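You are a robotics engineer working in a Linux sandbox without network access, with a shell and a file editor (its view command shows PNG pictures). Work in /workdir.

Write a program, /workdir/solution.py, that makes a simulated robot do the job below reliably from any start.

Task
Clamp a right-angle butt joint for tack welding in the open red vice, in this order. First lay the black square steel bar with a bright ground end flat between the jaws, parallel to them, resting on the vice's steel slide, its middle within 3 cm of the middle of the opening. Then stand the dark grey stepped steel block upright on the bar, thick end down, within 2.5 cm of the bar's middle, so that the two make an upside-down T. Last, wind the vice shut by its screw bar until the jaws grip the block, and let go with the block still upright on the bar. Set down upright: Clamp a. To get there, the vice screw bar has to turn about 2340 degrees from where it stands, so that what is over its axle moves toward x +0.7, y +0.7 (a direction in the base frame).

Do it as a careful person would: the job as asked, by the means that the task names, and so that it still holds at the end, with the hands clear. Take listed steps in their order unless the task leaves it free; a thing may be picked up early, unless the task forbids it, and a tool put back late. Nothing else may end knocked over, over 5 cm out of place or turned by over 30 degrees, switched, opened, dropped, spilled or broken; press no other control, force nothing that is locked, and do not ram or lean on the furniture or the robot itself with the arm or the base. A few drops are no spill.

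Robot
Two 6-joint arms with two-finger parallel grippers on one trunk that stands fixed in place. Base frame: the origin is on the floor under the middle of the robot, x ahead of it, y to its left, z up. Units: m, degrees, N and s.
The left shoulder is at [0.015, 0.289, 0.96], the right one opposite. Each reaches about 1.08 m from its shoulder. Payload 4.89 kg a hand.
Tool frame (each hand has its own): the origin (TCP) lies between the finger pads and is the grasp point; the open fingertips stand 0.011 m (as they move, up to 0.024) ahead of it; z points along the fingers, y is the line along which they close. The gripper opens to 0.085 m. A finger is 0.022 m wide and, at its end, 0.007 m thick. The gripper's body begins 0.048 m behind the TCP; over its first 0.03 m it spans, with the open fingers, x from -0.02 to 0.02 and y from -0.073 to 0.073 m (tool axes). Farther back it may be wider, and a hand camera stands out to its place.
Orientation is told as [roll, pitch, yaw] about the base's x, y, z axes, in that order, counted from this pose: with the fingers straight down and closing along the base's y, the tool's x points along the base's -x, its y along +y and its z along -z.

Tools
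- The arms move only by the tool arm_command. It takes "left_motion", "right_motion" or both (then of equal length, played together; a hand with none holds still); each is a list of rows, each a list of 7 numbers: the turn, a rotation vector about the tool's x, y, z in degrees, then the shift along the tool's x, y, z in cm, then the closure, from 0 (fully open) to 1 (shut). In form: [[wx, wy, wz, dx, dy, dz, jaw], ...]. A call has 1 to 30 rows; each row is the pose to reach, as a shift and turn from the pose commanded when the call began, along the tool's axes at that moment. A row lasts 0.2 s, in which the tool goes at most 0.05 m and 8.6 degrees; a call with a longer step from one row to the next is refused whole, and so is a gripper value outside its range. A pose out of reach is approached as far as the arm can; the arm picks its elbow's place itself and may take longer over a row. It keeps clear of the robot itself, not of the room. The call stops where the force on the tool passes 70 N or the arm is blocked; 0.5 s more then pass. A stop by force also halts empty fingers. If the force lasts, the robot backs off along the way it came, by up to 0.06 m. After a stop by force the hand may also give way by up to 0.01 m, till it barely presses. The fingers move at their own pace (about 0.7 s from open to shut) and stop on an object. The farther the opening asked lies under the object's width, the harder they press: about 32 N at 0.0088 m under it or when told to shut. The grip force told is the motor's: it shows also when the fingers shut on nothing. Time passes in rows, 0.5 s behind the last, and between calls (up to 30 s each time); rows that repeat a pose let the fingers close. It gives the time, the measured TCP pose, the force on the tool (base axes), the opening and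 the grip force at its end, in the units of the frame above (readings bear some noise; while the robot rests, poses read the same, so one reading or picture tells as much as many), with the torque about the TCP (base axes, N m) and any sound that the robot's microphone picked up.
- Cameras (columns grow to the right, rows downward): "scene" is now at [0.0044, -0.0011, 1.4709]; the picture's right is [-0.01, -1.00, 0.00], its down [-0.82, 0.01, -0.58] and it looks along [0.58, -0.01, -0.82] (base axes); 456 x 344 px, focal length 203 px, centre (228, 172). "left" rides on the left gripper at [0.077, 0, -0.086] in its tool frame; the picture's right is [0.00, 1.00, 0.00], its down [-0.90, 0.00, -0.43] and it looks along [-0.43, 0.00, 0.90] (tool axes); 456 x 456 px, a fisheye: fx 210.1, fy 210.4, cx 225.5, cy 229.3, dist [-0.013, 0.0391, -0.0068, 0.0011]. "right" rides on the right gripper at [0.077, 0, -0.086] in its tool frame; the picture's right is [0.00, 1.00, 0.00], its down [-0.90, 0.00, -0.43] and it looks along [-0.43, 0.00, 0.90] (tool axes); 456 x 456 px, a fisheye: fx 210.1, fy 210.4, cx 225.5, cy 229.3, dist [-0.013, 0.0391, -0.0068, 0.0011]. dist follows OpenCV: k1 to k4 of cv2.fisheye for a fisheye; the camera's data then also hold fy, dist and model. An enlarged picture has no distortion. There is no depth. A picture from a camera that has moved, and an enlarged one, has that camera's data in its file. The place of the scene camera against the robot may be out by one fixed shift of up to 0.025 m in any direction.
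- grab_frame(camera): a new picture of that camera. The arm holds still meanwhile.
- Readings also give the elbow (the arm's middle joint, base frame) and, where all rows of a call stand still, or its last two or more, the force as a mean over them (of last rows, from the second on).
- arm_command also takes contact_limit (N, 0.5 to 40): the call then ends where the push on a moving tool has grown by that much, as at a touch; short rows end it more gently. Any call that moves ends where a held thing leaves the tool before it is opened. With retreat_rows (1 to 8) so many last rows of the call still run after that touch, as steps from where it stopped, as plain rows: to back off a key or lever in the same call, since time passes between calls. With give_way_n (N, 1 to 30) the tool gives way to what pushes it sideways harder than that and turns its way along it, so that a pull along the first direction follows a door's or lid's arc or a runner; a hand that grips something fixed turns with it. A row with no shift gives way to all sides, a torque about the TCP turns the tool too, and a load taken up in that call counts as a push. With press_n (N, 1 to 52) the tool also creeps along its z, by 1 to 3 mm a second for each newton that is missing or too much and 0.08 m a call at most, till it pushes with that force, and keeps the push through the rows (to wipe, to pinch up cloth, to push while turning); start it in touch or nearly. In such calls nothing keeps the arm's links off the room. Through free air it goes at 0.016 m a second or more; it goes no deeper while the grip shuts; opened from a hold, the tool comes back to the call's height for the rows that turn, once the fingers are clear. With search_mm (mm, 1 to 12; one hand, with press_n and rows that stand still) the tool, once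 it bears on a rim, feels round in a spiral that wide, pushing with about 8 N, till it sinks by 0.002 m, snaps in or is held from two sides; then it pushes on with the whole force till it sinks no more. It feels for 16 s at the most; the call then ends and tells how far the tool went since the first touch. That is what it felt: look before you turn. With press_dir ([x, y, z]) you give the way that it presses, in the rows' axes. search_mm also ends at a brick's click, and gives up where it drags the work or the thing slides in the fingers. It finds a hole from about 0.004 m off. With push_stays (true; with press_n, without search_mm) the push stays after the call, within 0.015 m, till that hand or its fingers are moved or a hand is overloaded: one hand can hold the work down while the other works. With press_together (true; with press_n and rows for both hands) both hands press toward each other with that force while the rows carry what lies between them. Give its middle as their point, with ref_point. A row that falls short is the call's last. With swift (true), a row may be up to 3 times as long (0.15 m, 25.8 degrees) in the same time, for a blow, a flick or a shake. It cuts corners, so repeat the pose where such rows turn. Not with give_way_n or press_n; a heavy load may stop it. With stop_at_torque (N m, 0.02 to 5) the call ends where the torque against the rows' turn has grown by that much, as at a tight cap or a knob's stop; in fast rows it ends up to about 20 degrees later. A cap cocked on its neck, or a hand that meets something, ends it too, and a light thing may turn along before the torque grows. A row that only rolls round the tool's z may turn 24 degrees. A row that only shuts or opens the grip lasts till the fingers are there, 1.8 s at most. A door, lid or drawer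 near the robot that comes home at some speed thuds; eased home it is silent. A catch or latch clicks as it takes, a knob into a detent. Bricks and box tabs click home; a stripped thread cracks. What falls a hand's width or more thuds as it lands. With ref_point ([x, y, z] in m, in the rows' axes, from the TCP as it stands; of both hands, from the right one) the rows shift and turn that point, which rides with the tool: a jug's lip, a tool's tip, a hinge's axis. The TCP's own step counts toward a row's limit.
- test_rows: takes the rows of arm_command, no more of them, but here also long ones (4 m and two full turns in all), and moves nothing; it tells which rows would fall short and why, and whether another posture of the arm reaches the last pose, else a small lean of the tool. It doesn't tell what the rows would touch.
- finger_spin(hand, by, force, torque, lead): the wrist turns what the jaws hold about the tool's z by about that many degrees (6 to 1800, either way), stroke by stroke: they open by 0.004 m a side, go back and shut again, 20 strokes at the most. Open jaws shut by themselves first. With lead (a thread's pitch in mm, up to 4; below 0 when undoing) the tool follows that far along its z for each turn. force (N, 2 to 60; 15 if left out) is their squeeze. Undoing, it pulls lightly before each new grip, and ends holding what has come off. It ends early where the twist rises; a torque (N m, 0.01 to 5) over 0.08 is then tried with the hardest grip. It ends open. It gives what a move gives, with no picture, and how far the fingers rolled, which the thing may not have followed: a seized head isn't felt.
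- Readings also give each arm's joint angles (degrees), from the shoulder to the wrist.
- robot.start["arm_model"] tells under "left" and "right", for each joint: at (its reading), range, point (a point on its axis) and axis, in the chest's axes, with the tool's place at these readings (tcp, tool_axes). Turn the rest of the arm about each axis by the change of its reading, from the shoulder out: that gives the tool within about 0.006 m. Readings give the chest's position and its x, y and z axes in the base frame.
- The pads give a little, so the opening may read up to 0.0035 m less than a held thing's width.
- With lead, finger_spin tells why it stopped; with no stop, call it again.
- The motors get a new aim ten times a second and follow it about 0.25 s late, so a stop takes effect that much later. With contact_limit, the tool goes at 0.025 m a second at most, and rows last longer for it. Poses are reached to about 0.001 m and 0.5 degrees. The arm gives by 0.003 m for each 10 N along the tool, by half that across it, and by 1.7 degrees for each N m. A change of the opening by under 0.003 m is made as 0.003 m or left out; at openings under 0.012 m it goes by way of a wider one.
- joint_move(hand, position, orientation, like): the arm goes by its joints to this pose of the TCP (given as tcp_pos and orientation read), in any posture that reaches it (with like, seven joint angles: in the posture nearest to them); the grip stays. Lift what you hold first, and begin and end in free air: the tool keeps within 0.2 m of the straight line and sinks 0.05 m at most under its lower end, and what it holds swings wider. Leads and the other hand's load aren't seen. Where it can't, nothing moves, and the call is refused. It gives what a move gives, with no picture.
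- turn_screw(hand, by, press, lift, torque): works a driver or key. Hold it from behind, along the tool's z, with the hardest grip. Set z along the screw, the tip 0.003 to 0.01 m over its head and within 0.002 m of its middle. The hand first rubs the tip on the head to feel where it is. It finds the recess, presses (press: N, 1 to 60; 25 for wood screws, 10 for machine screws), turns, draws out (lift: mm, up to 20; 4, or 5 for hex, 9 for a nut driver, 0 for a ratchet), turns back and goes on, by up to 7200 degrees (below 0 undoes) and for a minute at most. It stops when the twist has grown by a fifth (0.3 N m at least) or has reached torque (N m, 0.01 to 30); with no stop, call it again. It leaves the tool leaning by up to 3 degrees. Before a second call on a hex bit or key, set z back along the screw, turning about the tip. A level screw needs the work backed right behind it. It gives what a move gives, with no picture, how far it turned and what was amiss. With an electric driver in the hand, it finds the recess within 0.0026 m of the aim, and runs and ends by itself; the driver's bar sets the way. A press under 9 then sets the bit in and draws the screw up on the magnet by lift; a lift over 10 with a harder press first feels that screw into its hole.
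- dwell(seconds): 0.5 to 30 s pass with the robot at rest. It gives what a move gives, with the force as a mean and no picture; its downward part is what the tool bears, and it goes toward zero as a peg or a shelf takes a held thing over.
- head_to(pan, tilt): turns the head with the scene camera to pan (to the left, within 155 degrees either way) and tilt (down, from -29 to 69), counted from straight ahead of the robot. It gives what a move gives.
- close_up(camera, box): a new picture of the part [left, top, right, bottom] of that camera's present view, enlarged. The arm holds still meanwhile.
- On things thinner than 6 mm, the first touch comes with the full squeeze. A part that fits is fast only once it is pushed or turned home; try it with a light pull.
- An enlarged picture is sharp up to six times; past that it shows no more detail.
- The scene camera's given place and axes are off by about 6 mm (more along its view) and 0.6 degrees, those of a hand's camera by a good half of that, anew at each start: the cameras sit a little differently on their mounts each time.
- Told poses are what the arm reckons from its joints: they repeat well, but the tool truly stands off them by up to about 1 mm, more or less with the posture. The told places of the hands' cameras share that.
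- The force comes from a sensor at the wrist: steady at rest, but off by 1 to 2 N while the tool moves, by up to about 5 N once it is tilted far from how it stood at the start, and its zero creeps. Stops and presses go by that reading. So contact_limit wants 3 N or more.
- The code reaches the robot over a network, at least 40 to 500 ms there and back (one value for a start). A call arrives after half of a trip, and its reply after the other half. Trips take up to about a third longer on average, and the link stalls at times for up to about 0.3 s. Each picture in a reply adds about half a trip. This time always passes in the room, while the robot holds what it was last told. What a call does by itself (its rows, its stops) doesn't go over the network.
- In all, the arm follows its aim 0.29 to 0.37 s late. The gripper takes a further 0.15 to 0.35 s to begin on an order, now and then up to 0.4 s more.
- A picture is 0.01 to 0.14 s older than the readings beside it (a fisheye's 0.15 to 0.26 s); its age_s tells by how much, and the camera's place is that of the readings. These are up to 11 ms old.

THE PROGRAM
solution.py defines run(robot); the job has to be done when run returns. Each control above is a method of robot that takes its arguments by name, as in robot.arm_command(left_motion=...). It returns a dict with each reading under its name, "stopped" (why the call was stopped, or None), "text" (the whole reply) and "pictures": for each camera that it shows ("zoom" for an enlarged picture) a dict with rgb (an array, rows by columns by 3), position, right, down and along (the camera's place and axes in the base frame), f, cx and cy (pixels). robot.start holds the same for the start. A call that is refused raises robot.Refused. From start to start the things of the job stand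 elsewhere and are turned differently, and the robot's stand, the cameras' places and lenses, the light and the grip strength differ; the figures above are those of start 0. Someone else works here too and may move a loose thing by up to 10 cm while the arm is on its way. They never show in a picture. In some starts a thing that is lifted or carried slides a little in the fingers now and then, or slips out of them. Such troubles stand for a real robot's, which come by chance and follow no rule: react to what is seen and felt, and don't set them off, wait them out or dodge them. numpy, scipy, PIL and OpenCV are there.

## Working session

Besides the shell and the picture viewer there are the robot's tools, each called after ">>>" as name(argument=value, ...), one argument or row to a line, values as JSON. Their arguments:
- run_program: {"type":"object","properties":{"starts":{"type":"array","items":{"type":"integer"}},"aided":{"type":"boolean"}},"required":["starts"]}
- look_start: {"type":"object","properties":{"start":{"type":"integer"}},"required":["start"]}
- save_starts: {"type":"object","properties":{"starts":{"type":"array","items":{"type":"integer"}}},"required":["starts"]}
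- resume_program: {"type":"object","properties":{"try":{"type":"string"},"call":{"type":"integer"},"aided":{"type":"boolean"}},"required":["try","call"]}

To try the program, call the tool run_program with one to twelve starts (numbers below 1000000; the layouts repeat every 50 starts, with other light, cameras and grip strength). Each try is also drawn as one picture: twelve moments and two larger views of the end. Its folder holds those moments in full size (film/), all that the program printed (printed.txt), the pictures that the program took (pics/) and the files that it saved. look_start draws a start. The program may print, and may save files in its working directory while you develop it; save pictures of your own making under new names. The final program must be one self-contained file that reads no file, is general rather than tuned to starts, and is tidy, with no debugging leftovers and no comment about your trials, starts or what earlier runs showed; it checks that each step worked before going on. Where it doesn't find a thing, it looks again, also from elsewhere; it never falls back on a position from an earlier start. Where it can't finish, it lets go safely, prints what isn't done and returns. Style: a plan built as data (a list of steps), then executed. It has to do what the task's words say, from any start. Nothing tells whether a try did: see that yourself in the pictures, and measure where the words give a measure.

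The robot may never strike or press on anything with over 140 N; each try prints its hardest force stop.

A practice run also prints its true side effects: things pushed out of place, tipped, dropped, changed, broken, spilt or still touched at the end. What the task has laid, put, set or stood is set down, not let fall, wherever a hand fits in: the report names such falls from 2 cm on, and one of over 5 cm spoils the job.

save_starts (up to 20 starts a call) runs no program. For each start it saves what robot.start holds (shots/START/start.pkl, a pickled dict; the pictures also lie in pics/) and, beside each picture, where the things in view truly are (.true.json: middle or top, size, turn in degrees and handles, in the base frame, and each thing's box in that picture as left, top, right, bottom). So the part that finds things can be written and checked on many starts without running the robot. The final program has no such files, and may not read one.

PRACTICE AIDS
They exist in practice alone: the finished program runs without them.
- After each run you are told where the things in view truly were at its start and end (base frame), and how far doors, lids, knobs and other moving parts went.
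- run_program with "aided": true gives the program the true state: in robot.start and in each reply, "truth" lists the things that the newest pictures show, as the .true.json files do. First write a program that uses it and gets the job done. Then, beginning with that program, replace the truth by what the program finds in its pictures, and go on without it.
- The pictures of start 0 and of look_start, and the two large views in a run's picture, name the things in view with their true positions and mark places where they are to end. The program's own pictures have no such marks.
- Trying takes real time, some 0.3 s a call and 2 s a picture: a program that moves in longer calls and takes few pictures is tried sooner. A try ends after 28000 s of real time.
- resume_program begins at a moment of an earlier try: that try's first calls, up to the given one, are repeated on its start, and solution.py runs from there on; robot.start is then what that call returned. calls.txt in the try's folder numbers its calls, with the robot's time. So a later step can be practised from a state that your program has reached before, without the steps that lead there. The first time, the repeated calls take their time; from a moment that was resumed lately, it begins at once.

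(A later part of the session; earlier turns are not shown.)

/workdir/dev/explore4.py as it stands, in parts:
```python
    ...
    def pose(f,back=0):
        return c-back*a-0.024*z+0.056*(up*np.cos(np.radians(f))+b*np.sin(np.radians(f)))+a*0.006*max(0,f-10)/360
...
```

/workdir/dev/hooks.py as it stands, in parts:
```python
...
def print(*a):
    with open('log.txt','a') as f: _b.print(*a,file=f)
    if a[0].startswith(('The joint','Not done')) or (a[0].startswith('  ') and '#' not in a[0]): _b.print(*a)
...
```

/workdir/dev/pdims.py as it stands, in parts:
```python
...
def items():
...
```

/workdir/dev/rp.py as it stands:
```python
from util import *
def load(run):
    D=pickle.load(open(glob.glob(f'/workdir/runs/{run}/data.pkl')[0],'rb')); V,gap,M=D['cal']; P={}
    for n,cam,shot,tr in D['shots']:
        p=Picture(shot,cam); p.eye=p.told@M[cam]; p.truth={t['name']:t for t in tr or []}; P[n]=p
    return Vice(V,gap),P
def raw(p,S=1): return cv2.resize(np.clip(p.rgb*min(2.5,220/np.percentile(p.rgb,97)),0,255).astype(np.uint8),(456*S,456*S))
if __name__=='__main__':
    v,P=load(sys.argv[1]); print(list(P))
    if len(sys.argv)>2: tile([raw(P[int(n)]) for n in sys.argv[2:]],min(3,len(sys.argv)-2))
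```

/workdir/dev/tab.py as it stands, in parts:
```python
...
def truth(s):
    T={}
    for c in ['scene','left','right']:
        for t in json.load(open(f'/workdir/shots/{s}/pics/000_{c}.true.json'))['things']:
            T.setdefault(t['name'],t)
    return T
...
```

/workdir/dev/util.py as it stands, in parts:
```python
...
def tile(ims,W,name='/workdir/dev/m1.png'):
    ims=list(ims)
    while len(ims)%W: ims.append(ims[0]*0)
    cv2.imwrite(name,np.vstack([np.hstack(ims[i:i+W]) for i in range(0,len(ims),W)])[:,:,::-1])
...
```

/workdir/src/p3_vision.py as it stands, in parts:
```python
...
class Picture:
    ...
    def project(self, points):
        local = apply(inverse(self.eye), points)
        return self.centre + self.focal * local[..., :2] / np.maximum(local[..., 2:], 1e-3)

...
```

>>> run_program(
  starts=[14,20,15,0,22,38,12,23],
  aided=true,
)

```text
start 14: the program ran to its end; ended at 556 s after 238 calls; force stops 0; side effects: none; picture: runs/012_start14/film.png
truly, at the start (base frame, m): ground steel billet middle [0.782, -0.058, 0.736], turned -45.0 degrees; vice jaw middle [0.544, -0.077, 0.79], slid to 0.07 (shut 0.0, open 0.08); spare clamp jaw middle [0.887, 0.142, 0.763], turned 82.0 degrees; vice screw bar middle [0.491, -0.025, 0.766], turned to 4200.0 degrees (shut 0.0, open 200.0); current dial middle [0.846, -0.407, 0.83], turned to 0.0 degrees (shut 0.0, open 180.0); welder power switch middle [0.916, -0.336, 0.83], turned to 0.0 degrees (shut 0.0, open 90.0)
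truly, at the end (base frame, m): ground steel billet middle [0.585, -0.118, 0.798], turned -45.0 degrees; vice jaw middle [0.573, -0.106, 0.79], slid to 0.0295 (shut 0.0, open 0.08); spare clamp jaw middle [0.582, -0.116, 0.858], turned 135.0 degrees; vice screw bar middle [0.52, -0.053, 0.766], turned to 1770.0 degrees (shut 0.0, open 200.0)
truly, parts that move: vice jaw slides from 0 (shut) to 80 (open) mm: 70 at the start, 29.5 to 70 on the way, 29.5 at the end; vice screw bar turns from 0 (shut) to 200 (open) degrees: 4200 at the start, 1770 to 4200 on the way, 1770 at the end; current dial turns from 0 (shut) to 180 (open) degrees: 0 at the start, 0 to 0 on the way, 0 at the end; welder power switch turns from 0 (shut) to 90 (open) degrees: 0 at the start, 0 to 0 on the way, 0 at the end; welding tool arm slides from 0 (shut) to 68 (open) mm: -0 at the start, -0 to -0 on the way, -0 at the end; welding arm outer link turns from 0 (shut) to -200 (open) degrees: 0 at the start, 0 to 0 on the way, 0 at the end; torch trigger slides from 0 (shut) to 6 (open) mm: -0 at the start, -0 to -0 on the way, -0 at the end
  the bar is not where it was seen
The joint is clamped.

start 20: the program ran to its end; ended at 734 s after 372 calls; force stops 0; side effects: billet tipped; billet was dropped, not set down; picture: runs/012_start20/film.png
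truly, at the start (base frame, m): ground steel billet middle [0.776, -0.159, 0.736], turned -45.0 degrees; vice jaw middle [0.544, -0.077, 0.79], slid to 0.07 (shut 0.0, open 0.08); spare clamp jaw middle [0.86, 0.082, 0.763], turned 172.0 degrees; vice screw bar middle [0.491, -0.025, 0.766], turned to 4200.0 degrees (shut 0.0, open 200.0); current dial middle [0.846, -0.407, 0.83], turned to 0.0 degrees (shut 0.0, open 180.0); welder power switch middle [0.916, -0.336, 0.83], turned to 0.0 degrees (shut 0.0, open 90.0)
truly, at the end (base frame, m): ground steel billet middle [0.584, -0.117, 0.798], turned 134.0 degrees; vice jaw middle [0.573, -0.106, 0.79], slid to 0.0296 (shut 0.0, open 0.08); spare clamp jaw middle [0.583, -0.114, 0.858], turned 135.0 degrees; vice screw bar middle [0.52, -0.053, 0.766], turned to 1773.2 degrees (shut 0.0, open 200.0)
truly, parts that move: vice jaw slides from 0 (shut) to 80 (open) mm: 70 at the start, 29.6 to 70 on the way, 29.6 at the end; vice screw bar turns from 0 (shut) to 200 (open) degrees: 4200 at the start, 1773.2 to 4200 on the way, 1773.2 at the end; current dial turns from 0 (shut) to 180 (open) degrees: 0 at the start, 0 to 0 on the way, 0 at the end; welder power switch turns from 0 (shut) to 90 (open) degrees: 0 at the start, 0 to 0 on the way, 0 at the end; welding tool arm slides from 0 (shut) to 68 (open) mm: -0 at the start, -0 to -0 on the way, -0 at the end; welding arm outer link turns from 0 (shut) to -200 (open) degrees: 0 at the start, 0 to 0 on the way, 0 at the end; torch trigger slides from 0 (shut) to 6 (open) mm: -0 at the start, -0 to -0 on the way, -0 at the end
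  stopped in row 5 (right hand): the held thing left the tool; the commanded pose is now the measured one
  stopped in row 3 (left hand): the held thing left the tool; the commanded pose is now the measured one
  stopped in row 10 (left hand): the held thing left the tool; the commanded pose is now the measured one
  the block met something above its place
The joint is clamped.

start 15: the program ran to its end; ended at 748 s after 382 calls; force stops 0; side effects: none; picture: runs/012_start15/film.png
truly, at the start (base frame, m): ground steel billet middle [0.801, -0.076, 0.736], turned -45.0 degrees; vice jaw middle [0.473, -0.077, 0.79], slid to 0.07 (shut 0.0, open 0.08); spare clamp jaw middle [0.913, 0.156, 0.763], turned -29.0 degrees; vice screw bar middle [0.421, -0.025, 0.766], turned to 4200.0 degrees (shut 0.0, open 200.0); current dial middle [0.775, -0.407, 0.83], turned to 0.0 degrees (shut 0.0, open 180.0); welder power switch middle [0.846, -0.336, 0.83], turned to 0.0 degrees (shut 0.0, open 90.0); hand welding shield middle [0.955, -0.53, 1.039], turned -135.0 degrees
truly, at the end (base frame, m): ground steel billet middle [0.514, -0.118, 0.798], turned -47.0 degrees; vice jaw middle [0.502, -0.106, 0.79], slid to 0.0295 (shut 0.0, open 0.08); spare clamp jaw middle [0.511, -0.115, 0.858], turned -45.0 degrees; vice screw bar middle [0.449, -0.053, 0.766], turned to 1769.4 degrees (shut 0.0, open 200.0)
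truly, parts that move: vice jaw slides from 0 (shut) to 80 (open) mm: 70 at the start, 29.5 to 70 on the way, 29.5 at the end; vice screw bar turns from 0 (shut) to 200 (open) degrees: 4200 at the start, 1769.4 to 4200 on the way, 1769.4 at the end; current dial turns from 0 (shut) to 180 (open) degrees: 0 at the start, 0 to 0 on the way, 0 at the end; welder power switch turns from 0 (shut) to 90 (open) degrees: 0 at the start, 0 to 0 on the way, 0 at the end; welding tool arm slides from 0 (shut) to 68 (open) mm: -0 at the start, -0 to -0 on the way, -0 at the end; welding arm outer link turns from 0 (shut) to -200 (open) degrees: 0 at the start, 0 to 0 on the way, 0 at the end; torch trigger slides from 0 (shut) to 6 (open) mm: -0 at the start, -0 to -0 on the way, -0 at the end
  stopped in row 6 (left hand): the held thing left the tool; the commanded pose is now the measured one
  the bar met something above its place
  the block met something above its place
  the block met something above its place
The joint is clamped.

start 0: the program ran to its end; ended at 470 s after 221 calls; force stops 0; side effects: none; picture: runs/012_start0/film.png
truly, at the start (base frame, m): ground steel billet middle [0.828, -0.255, 0.736], turned -45.0 degrees; vice jaw middle [0.544, -0.007, 0.79], slid to 0.07 (shut 0.0, open 0.08); spare clamp jaw middle [0.794, 0.11, 0.763], turned -76.0 degrees; vice screw bar middle [0.491, 0.046, 0.766], turned to 4200.0 degrees (shut 0.0, open 200.0); current dial middle [0.846, -0.337, 0.83], turned to 0.0 degrees (shut 0.0, open 180.0); welder power switch middle [0.916, -0.266, 0.83], turned to 0.0 degrees (shut 0.0, open 90.0); hand welding shield middle [1.025, -0.459, 1.039], turned -135.0 degrees
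truly, at the end (base frame, m): ground steel billet middle [0.584, -0.048, 0.798], turned -45.0 degrees; vice jaw middle [0.573, -0.035, 0.79], slid to 0.0295 (shut 0.0, open 0.08); spare clamp jaw middle [0.582, -0.045, 0.858], turned -45.0 degrees; vice screw bar middle [0.52, 0.018, 0.766], turned to 1770.5 degrees (shut 0.0, open 200.0)
truly, parts that move: vice jaw slides from 0 (shut) to 80 (open) mm: 70 at the start, 29.5 to 70 on the way, 29.5 at the end; vice screw bar turns from 0 (shut) to 200 (open) degrees: 4200 at the start, 1770.5 to 4200 on the way, 1770.5 at the end; current dial turns from 0 (shut) to 180 (open) degrees: 0 at the start, 0 to 0 on the way, 0 at the end; welder power switch turns from 0 (shut) to 90 (open) degrees: 0 at the start, 0 to 0 on the way, 0 at the end; welding tool arm slides from 0 (shut) to 68 (open) mm: -0 at the start, -0 to -0 on the way, -0 at the end; welding arm outer link turns from 0 (shut) to -200 (open) degrees: 0 at the start, 0 to 0 on the way, 0 at the end; torch trigger slides from 0 (shut) to 6 (open) mm: -0 at the start, -0 to -0 on the way, -0 at the end
The joint is clamped.

start 22: the program ran to its end; ended at 457 s after 221 calls; force stops 0; side effects: none; picture: runs/012_start22/film.png
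truly, at the start (base frame, m): ground steel billet middle [0.867, 0.052, 0.736], turned -45.0 degrees; vice jaw middle [0.544, -0.077, 0.79], slid to 0.07 (shut 0.0, open 0.08); spare clamp jaw middle [0.897, 0.007, 0.763], turned 155.0 degrees; vice screw bar middle [0.491, -0.025, 0.766], turned to 4200.0 degrees (shut 0.0, open 200.0); current dial middle [0.846, -0.407, 0.83], turned to 0.0 degrees (shut 0.0, open 180.0); welder power switch middle [0.916, -0.336, 0.83], turned to 0.0 degrees (shut 0.0, open 90.0)
truly, at the end (base frame, m): ground steel billet middle [0.584, -0.118, 0.798], turned 135.0 degrees; vice jaw middle [0.573, -0.106, 0.79], slid to 0.0295 (shut 0.0, open 0.08); spare clamp jaw middle [0.583, -0.114, 0.858], turned 135.0 degrees; vice screw bar middle [0.52, -0.053, 0.766], turned to 1769.2 degrees (shut 0.0, open 200.0)
truly, parts that move: vice jaw slides from 0 (shut) to 80 (open) mm: 70 at the start, 29.5 to 70 on the way, 29.5 at the end; vice screw bar turns from 0 (shut) to 200 (open) degrees: 4200 at the start, 1769.2 to 4200 on the way, 1769.2 at the end; current dial turns from 0 (shut) to 180 (open) degrees: 0 at the start, 0 to 0 on the way, 0 at the end; welder power switch turns from 0 (shut) to 90 (open) degrees: 0 at the start, 0 to 0 on the way, 0 at the end; welding tool arm slides from 0 (shut) to 68 (open) mm: -0 at the start, -0 to -0 on the way, -0 at the end; welding arm outer link turns from 0 (shut) to -200 (open) degrees: 0 at the start, 0 to 0 on the way, 0 at the end; torch trigger slides from 0 (shut) to 6 (open) mm: -0 at the start, -0 to -0 on the way, -0 at the end
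The joint is clamped.

start 38: the program ran to its end; ended at 666 s after 317 calls; force stops 0; side effects: none; picture: runs/012_start38/film.png
truly, at the start (base frame, m): ground steel billet middle [0.642, -0.286, 0.736], turned -45.0 degrees; vice jaw middle [0.509, -0.113, 0.79], slid to 0.07 (shut 0.0, open 0.08); spare clamp jaw middle [0.738, -0.138, 0.763], turned 20.0 degrees; vice screw bar middle [0.456, -0.06, 0.766], turned to 4200.0 degrees (shut 0.0, open 200.0); current dial middle [0.811, -0.443, 0.83], turned to 0.0 degrees (shut 0.0, open 180.0); welder power switch middle [0.881, -0.372, 0.83], turned to 0.0 degrees (shut 0.0, open 90.0)
truly, at the end (base frame, m): ground steel billet middle [0.551, -0.153, 0.798], turned -43.0 degrees; vice jaw middle [0.537, -0.141, 0.79], slid to 0.0295 (shut 0.0, open 0.08); spare clamp jaw middle [0.547, -0.15, 0.858], turned -45.0 degrees; vice screw bar middle [0.485, -0.089, 0.766], turned to 1771.2 degrees (shut 0.0, open 200.0)
truly, parts that move: vice jaw slides from 0 (shut) to 80 (open) mm: 70 at the start, 29.5 to 70 on the way, 29.5 at the end; vice screw bar turns from 0 (shut) to 200 (open) degrees: 4200 at the start, 1771.2 to 4200 on the way, 1771.2 at the end; current dial turns from 0 (shut) to 180 (open) degrees: 0 at the start, 0 to 0 on the way, 0 at the end; welder power switch turns from 0 (shut) to 90 (open) degrees: 0 at the start, 0 to 0 on the way, 0 at the end; welding tool arm slides from 0 (shut) to 68 (open) mm: -0 at the start, -0 to -0 on the way, -0 at the end; welding arm outer link turns from 0 (shut) to -200 (open) degrees: 0 at the start, 0 to 0 on the way, 0 at the end; torch trigger slides from 0 (shut) to 6 (open) mm: -0 at the start, -0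 to -0 on the way, -0 at the end
  the bar is not where it was seen
  the bar met something above its place
  the block met something above its place
The joint is clamped.

start 12: the program ran to its end; ended at 442 s after 199 calls; force stops 0; side effects: none; picture: runs/012_start12/film.png
truly, at the start (base frame, m): ground steel billet middle [0.885, -0.014, 0.736], turned -45.0 degrees; vice jaw middle [0.58, -0.042, 0.79], slid to 0.07 (shut 0.0, open 0.08); spare clamp jaw middle [1.033, 0.127, 0.763], turned 9.0 degrees; vice screw bar middle [0.527, 0.011, 0.766], turned to 4200.0 degrees (shut 0.0, open 200.0)
truly, at the end (base frame, m): ground steel billet middle [0.621, -0.082, 0.798], turned -45.0 degrees; vice jaw middle [0.608, -0.071, 0.79], slid to 0.0295 (shut 0.0, open 0.08); spare clamp jaw middle [0.617, -0.08, 0.858], turned -45.0 degrees; vice screw bar middle [0.555, -0.018, 0.766], turned to 1771.6 degrees (shut 0.0, open 200.0)
truly, parts that move: vice jaw slides from 0 (shut) to 80 (open) mm: 70 at the start, 29.5 to 70 on the way, 29.5 at the end; vice screw bar turns from 0 (shut) to 200 (open) degrees: 4200 at the start, 1771.6 to 4200 on the way, 1771.6 at the end; current dial turns from 0 (shut) to 180 (open) degrees: 0 at the start, 0 to 0 on the way, 0 at the end; welder power switch turns from 0 (shut) to 90 (open) degrees: 0 at the start, 0 to 0 on the way, 0 at the end; welding tool arm slides from 0 (shut) to 68 (open) mm: -0 at the start, -0 to -0 on the way, -0 at the end; welding arm outer link turns from 0 (shut) to -200 (open) degrees: 0 at the start, 0 to 0 on the way, 0 at the end; torch trigger slides from 0 (shut) to 6 (open) mm: -0 at the start, -0 to -0 on the way, -0 at the end
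The joint is clamped.

start 23: the program ran to its end; ended at 651 s after 281 calls; force stops 0; side effects: none; picture: runs/012_start23/film.png
truly, at the start (base frame, m): ground steel billet middle [1.008, 0.07, 0.736], turned -45.0 degrees; vice jaw middle [0.544, -0.077, 0.79], slid to 0.07 (shut 0.0, open 0.08); spare clamp jaw middle [0.883, 0.149, 0.763], turned 142.0 degrees; vice screw bar middle [0.491, -0.025, 0.766], turned to 4200.0 degrees (shut 0.0, open 200.0); current dial middle [0.846, -0.407, 0.83], turned to 0.0 degrees (shut 0.0, open 180.0); welder power switch middle [0.916, -0.337, 0.83], turned to 0.0 degrees (shut 0.0, open 90.0)
truly, at the end (base frame, m): ground steel billet middle [0.585, -0.119, 0.798], turned -46.0 degrees; vice jaw middle [0.573, -0.106, 0.79], slid to 0.0295 (shut 0.0, open 0.08); spare clamp jaw middle [0.582, -0.116, 0.858], turned 135.0 degrees; vice screw bar middle [0.52, -0.053, 0.766], turned to 1770.2 degrees (shut 0.0, open 200.0)
truly, parts that move: vice jaw slides from 0 (shut) to 80 (open) mm: 70 at the start, 29.5 to 70 on the way, 29.5 at the end; vice screw bar turns from 0 (shut) to 200 (open) degrees: 4200 at the start, 1770.2 to 4200 on the way, 1770.2 at the end; current dial turns from 0 (shut) to 180 (open) degrees: 0 at the start, 0 to 0 on the way, 0 at the end; welder power switch turns from 0 (shut) to 90 (open) degrees: 0 at the start, 0 to 0 on the way, 0 at the end; welding tool arm slides from 0 (shut) to 68 (open) mm: -0 at the start, -0 to -0 on the way, -0 at the end; welding arm outer link turns from 0 (shut) to -200 (open) degrees: 0 at the start, 0 to 0 on the way, 0 at the end; torch trigger slides from 0 (shut) to 6 (open) mm: -0 at the start, -0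 to -0 on the way, -0 at the end
  the block met something above its place
The joint is clamped.
```

```bash
cd /workdir && cat > dev/lg.sh <<'E'
#!/bin/bash
for r in "$@"; do echo "== $r"; grep -v -e find_in_vice -e '^find the' -e '^measure' -e ' pick ' /workdir/runs/$r/log.txt | sed -e 's/^ *#//' -e 's/; the commanded pose.*//' | cut -c1-170; done
E
chmod +x dev/lg.sh; dev/lg.sh 012_start20 012_start15 012_start38 012_start23; grep -h -B8 -A3 'not where' runs/012_start14/log.txt; grep -h -B3 'not where' runs/012_start38/log.txt
```

```text
== 012_start20
t64 c51 vice 10 (593.2,-126.2,845.7 h-45 t0) gap 71.4 sup 0.86
lay the bar on the slide
t89 c68 survey 4 {'block': '(40.4,336.0,-81.0 h-143 t0)', 'bar': '(151.0,107.0,-108.0 h90 t0)'}
t99 c70 plan bar right h-90 lean0 hold(0,33,-5,t0) via(90,150) hi139 goal(-36,0) c-13
t122 c81 picked bar 0.0328 45.0
t126 c84 STOP at (90.1,150.2,46.9 h90 t180) [-0.5  0.7  0.2] 0.0
  stopped in row 5 (right hand): the held thing left the tool
t149 c99 inspect gap 71.4 {}
lay the bar on the slide
t183 c119 survey 4 {'block': '(40.5,336.0,-81.0 h-143 t0)', 'bar': '(90.6,153.1,-108.0 h89 t0)'}
t193 c121 plan bar left h-91 lean0 hold(0,33,-5,t0) via(90,150) hi139 goal(-36,0) c-16
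t218 c132 picked bar 0.0328 44.7
t221 c135 STOP at (89.8,149.0,6.3 h90 t180) [-0.4 -0.2 -0.3] 0.0
  stopped in row 3 (left hand): the held thing left the tool
t245 c150 inspect gap 71.4 {}
lay the bar on the slide
t275 c170 survey 4 {'block': '(40.5,336.0,-81.0 h-143 t0)', 'bar': '(89.7,150.9,-108.0 h89 t0)'}
t285 c172 plan bar left h-91 lean0 hold(0,33,-5,t0) via(90,150) hi139 goal(-36,0) c-16
t307 c183 picked bar 0.0328 44.6
t314 c187 STOP at (-30.8,5.7,89.1 h90 t180) [-0.3 -0.6  0. ] 0.0
  stopped in row 10 (left hand): the held thing left the tool
t337 c202 inspect gap 71.4 {'bar': '(-33.4,7.8,-47.1 h86 t1)'}
draw the bar to the moving jaw
t347 c206 lower -1.2 [-0.2 -0.7  1. ] 0.0
t370 c220 inspect gap 71.4 {'bar': '(-52.9,0.5,-47.2 h89 t1)'}
stand the block on the bar
t400 c240 survey 4 {'block': '(40.5,336.1,-81.0 h-143 t0)'}
t408 c242 plan block left h37 lean0 hold(0,36,0,t0) via(90,150) hi139 goal(-50,0) c-5
t432 c253 picked block 0.036 43.8
t446 c258 lower 32.2 [-0.1 -0.3 -4.6] 0.0372
t459 c262 lower 32.8 [-0.6 -0.1 -4.3] 0.0364
  the block met something above its place
t486 c280 inspect gap 71.4 {'bar': '(-53.0,0.5,-46.9 h89 t1)'}
stand the block on the bar
t518 c300 survey 4 {'block': '(89.6,151.3,-81.0 h176 t0)'}
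t527 c302 plan block left h-4 lean0 hold(0,36,0,t0) via(90,150) hi139 goal(-50,0) c-15
t550 c313 picked block 0.036 45.1
t565 c319 lower 2.8 [-0.6 -1.1 -4.8] 0.036
t583 c334 inspect gap 71.4 {'bar': '(-53.0,0.2,-47.0 h89 t1)', 'block': '(-49.8,1.3,12.8 h-179 t0)'}
wind the vice shut on the block
t726 c369 inspect gap 31.6 {'bar': '(-12.5,0.7,-46.5 h89 t1)', 'block': '(-14.9,1.4,13.0 h-179 t0)'}
The joint is clamped.
t734 c372 end
== 012_start15
t64 c51 vice 10 (522.1,-126.4,846.0 h-45 t0) gap 71.6 sup 0.87
lay the bar on the slide
t89 c68 survey 4 {'block': '(76.7,475.4,-81.0 h16 t0)', 'bar': '(161.7,232.2,-108.0 h90 t0)'}
t99 c70 plan bar left h-90 lean0 hold(0,33,-5,t0) via(90,150) hi139 goal(-36,-0) c-12
t123 c81 picked bar 0.0328 22.7
t128 c84 STOP at (90.1,149.8,37.5 h90 t180) [ 0.2 -0.7 -0.7] 0.0
  stopped in row 6 (left hand): the held thing left the tool
t152 c99 inspect gap 71.6 {}
lay the bar on the slide
t184 c119 survey 4 {'block': '(76.6,475.4,-81.0 h16 t0)', 'bar': '(83.2,172.6,-108.0 h70 t0)'}
t192 c121 plan bar left h70 lean0 hold(0,33,-5,t0) via(90,150) hi139 goal(-36,-0) c-14
t214 c132 picked bar 0.0332 21.9
t226 c137 lower 41.3 [ 0.4  0.1 -0.3] 0.0
  the bar met something above its place
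t250 c152 inspect gap 71.6 {'bar': '(-36.2,3.9,-46.4 h76 t0)'}
draw the bar to the moving jaw
t259 c156 lower -1.3 [ 0.4 -0.3  0.4] 0.0
t280 c170 inspect gap 71.6 {'bar': '(-52.9,0.6,-47.6 h88 t0)'}
stand the block on the bar
t311 c190 survey 4 {'block': '(76.7,475.4,-81.0 h16 t0)'}
t318 c192 plan block left h16 lean0 hold(0,36,0,t0) via(90,150) hi139 goal(-51,1) c-1
t340 c203 picked block 0.036 22.9
t354 c208 lower 31.2 [ 0.2 -0.8 -5.4] 0.036
t367 c212 lower 30.9 [ 0.2 -0.7 -5. ] 0.036
  the block met something above its place
t395 c230 inspect gap 71.6 {'bar': '(-52.9,0.8,-47.3 h88 t0)'}
stand the block on the bar
t427 c250 survey 4 {'block': '(88.9,149.4,-81.0 h1 t0)'}
t436 c252 plan block left h1 lean0 hold(0,36,0,t0) via(90,150) hi139 goal(-51,1) c-15
t458 c263 picked block 0.036 23.1
t469 c268 lower 32.8 [ 0.  -0.5 -5. ] 0.0364
t482 c272 lower 32.1 [-0.2  0.  -5.5] 0.0364
  the block met something above its place
t508 c290 inspect gap 71.6 {'bar': '(-53.1,0.4,-46.6 h88 t0)'}
stand the block on the bar
t538 c310 survey 4 {'block': '(87.5,149.4,-81.0 h2 t0)'}
t546 c312 plan block left h2 lean0 hold(0,36,0,t0) via(90,150) hi139 goal(-51,0) c-15
t568 c323 picked block 0.036 22.7
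t582 c329 lower 5.0 [ 0.4 -0.2 -5.2] 0.036
t600 c344 inspect gap 71.6 {'bar': '(-52.9,0.6,-46.3 h88 t1)', 'block': '(-50.7,0.5,13.0 h1 t0)'}
wind the vice shut on the block
t741 c379 inspect gap 32.1 {'bar': '(-11.8,0.8,-46.7 h87 t1)', 'block': '(-16.2,0.4,13.4 h0 t0)'}
The joint is clamped.
t748 c382 end
== 012_start38
t72 c53 vice 10 (557.6,-162.6,845.5 h-45 t0) gap 71.5 sup 0.77
lay the bar on the slide
t99 c70 survey 4 {'block': '(110.8,143.6,-81.0 h66 t0)', 'bar': '(147.0,-28.4,-108.0 h90 t0)'}
t110 c71 plan bar none
t110 c72 plan bar right h-90 lean8 hold(-34,33,-5,t0) via(147,-28) hi0 goal(210,0) c29
  the bar is not where it was seen
t158 c94 inspect gap 71.5 {}
lay the bar on the slide
t190 c114 survey 4 {'bar': '(206.9,-44.1,-108.0 h89 t0)', 'block': '(110.6,143.7,-81.0 h65 t0)'}
t199 c116 plan bar right h-91 lean0 hold(0,33,-5,t0) via(210,0) hi139 goal(-36,0) c-10
t223 c127 picked bar 0.0328 29.8
t236 c132 lower 52.8 [0.4 0.2 0.5] 0.0132
  the bar met something above its place
t260 c147 inspect gap 71.5 {'bar': '(-34.8,12.3,-45.5 h105 t1)'}
draw the bar to the moving jaw
t270 c151 lower -0.3 [-0.2  0.6  1.1] 0.0
t294 c165 inspect gap 71.5 {'bar': '(-52.8,0.4,-45.4 h92 t1)'}
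stand the block on the bar
t326 c185 survey 4 {'block': '(110.8,143.5,-81.0 h66 t0)'}
t334 c187 plan block left h66 lean0 hold(0,36,0,t0) via(90,150) hi139 goal(-51,0) c-10
t358 c198 picked block 0.036 29.5
t372 c203 lower 37.3 [ 0.1 -0.5 -5.3] 0.036
t384 c207 lower 40.0 [-0.1 -0.2 -5. ] 0.036
  the block met something above its place
t413 c225 inspect gap 71.5 {'bar': '(-52.8,0.5,-45.7 h92 t1)'}
stand the block on the bar
t445 c245 survey 4 {'block': '(89.0,150.0,-81.0 h-1 t0)'}
t452 c247 plan block left h-1 lean0 hold(0,36,0,t0) via(90,150) hi139 goal(-51,0) c-15
t478 c258 picked block 0.036 29.8
t493 c264 lower 0.0 [ 0.   0.4 -5.2] 0.036
t513 c279 inspect gap 71.5 {'bar': '(-52.5,0.6,-45.7 h91 t1)', 'block': '(-51.3,-0.1,14.0 h1 t0)'}
wind the vice shut on the block
t659 c314 inspect gap 32.3 {'bar': '(-12.8,0.9,-46.6 h92 t1)', 'block': '(-16.8,0.4,14.1 h1 t0)'}
The joint is clamped.
t666 c317 end
== 012_start23
t75 c51 vice 10 (593.0,-126.6,845.6 h-45 t0) gap 71.5 sup 0.83
lay the bar on the slide
t104 c68 survey 4 {'block': '(9.1,399.3,-81.0 h-174 t0)', 'bar': '(153.5,431.9,-108.0 h90 t0)'}
t113 c69 plan bar none
t113 c70 plan bar right h-90 lean45 hold(0,33,-5,t0) via(153,432) hi0 goal(150,210) c48
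t147 c81 picked bar 0.0329 40.0
t161 c87 lower -0.5 [-0.2 -2.8 -4. ] 0.0329
t178 c94 plan bar right h90 lean0 hold(0,33,-5,t0) via(90,150) hi140 goal(-36,-0) c-13
t204 c105 picked bar 0.0329 39.8
t222 c111 lower 0.8 [ 0.4  0.5 -6.3] 0.0329
t252 c129 inspect gap 71.5 {'bar': '(-36.5,0.8,-46.7 h91 t1)'}
draw the bar to the moving jaw
t264 c133 lower -0.8 [ 0.  -0.2  1.2] 0.0
t289 c147 inspect gap 71.5 {'bar': '(-52.1,-0.1,-46.6 h90 t1)'}
stand the block on the bar
t298 c151 plan block left h6 lean0 hold(0,36,0,t0) via(90,150) hi140 goal(-50,-0) c-5
t321 c162 picked block 0.0359 39.1
t335 c167 lower 33.7 [-0.3  0.1 -3.9] 0.0359
t350 c171 lower 32.5 [-0.3 -0.2 -4.2] 0.0359
  the block met something above its place
t380 c189 inspect gap 71.5 {'bar': '(-52.0,-0.2,-46.6 h90 t1)'}
stand the block on the bar
t417 c209 survey 4 {'block': '(89.8,150.1,-81.0 h179 t0)'}
t426 c211 plan block left h-1 lean0 hold(0,36,0,t0) via(90,150) hi140 goal(-50,-0) c-15
t453 c222 picked block 0.0359 39.9
t469 c228 lower 0.7 [-0.4 -0.2 -4.3] 0.0359
t491 c243 inspect gap 71.5 {'bar': '(-51.9,-0.3,-46.3 h89 t1)', 'block': '(-50.3,-0.5,13.7 h-179 t0)'}
wind the vice shut on the block
t642 c278 inspect gap 31.3 {'bar': '(-11.4,0.1,-46.5 h90 t1)', 'block': '(-16.1,-0.5,13.7 h-179 t0)'}
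The joint is clamped.
t650 c281 end
find the vice
measure the vice and the cameras
   #t80 c51 vice 10 (592.8,-126.8,845.3 h-45 t0) gap 71.7 sup 0.87
lay the bar on the slide
   #t110 c68 survey 4 {'block': '(17.6,397.1,-81.0 h127 t0)', 'bar': '(84.9,181.4,-108.0 h90 t0)'}
   #t120 c70 plan bar left h90 lean0 hold(0,33,-5,t0) via(90,150) hi140 goal(-36,0) c-15
   #t132 c74 pick bar d [-0.4 -0.5  0. ] sup 0.97
   #t136 c77 pick bar d [-7.8 -3.4  0. ] sup 0.04
  the bar is not where it was seen
   #t164 c92 find_in_vice block d [-0.1  0.2  0.7] sup 0.27
   #t164 c92 find_in_vice bar d [ 0.9 -0.4 -2.5] sup 0.23
   #t164 c92 inspect gap 71.7 {}
   #t110 c72 plan bar right h-90 lean8 hold(-34,33,-5,t0) via(147,-28) hi0 goal(210,0) c29
   #t130 c76 pick bar d [1.1 0.4 0. ] sup 0.98
   #t134 c79 pick bar d [-4.2  4.2  0. ] sup 0.19
  the bar is not where it was seen
```

```bash
cd /workdir/dev && cat > t9.py <<'E'
from rp import *
for r in ('012_start20','012_start15','012_start38'):
    v,P=load(r); last=None
    for n,p in P.items():
        t=p.truth.get('ground steel billet')
        if t and (t['yaw'],t['tilt'])!=last: last=(t['yaw'],t['tilt']); print(r,n,t['centre'],last)
v,P=load('012_start20'); ims=[]
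for n in (77,128,179,194,212):
    p=P[n]; c=p.project(np.array([p.truth['ground steel billet']['centre']]))[0].round().astype(int)
    a=p.rgb[max(c[1]-120,0):c[1]+120,max(c[0]-80,0):c[0]+80]
    ims.append(cv2.resize((255*np.clip(a/110,0,1)**0.7).astype(np.uint8),(300,450),interpolation=cv2.INTER_CUBIC))
tile(ims,5)
E
python t9.py
```

```text
012_start20 8 [0.776, -0.159, 0.736] (-45.0, 0)
012_start20 91 [0.766, -0.083, 0.736] (-46.0, 0)
012_start20 194 [0.575, -0.097, 0.798] (131.0, 180)
012_start20 212 [0.556, -0.088, 0.798] (134.0, 180)
012_start15 8 [0.801, -0.076, 0.736] (-45.0, 0)
012_start15 91 [0.703, -0.062, 0.736] (-65.0, 0)
012_start15 144 [0.5, -0.099, 0.798] (-59.0, 0)
012_start15 162 [0.485, -0.089, 0.798] (-47.0, 0)
012_start38 10 [0.642, -0.286, 0.736] (-45.0, 0)
012_start38 79 [0.673, -0.339, 0.736] (-46.0, 0)
012_start38 139 [0.543, -0.129, 0.798] (-30.0, 0)
012_start38 157 [0.522, -0.125, 0.798] (-44.0, 0)
012_start38 306 [0.551, -0.153, 0.798] (-43.0, 0)
```

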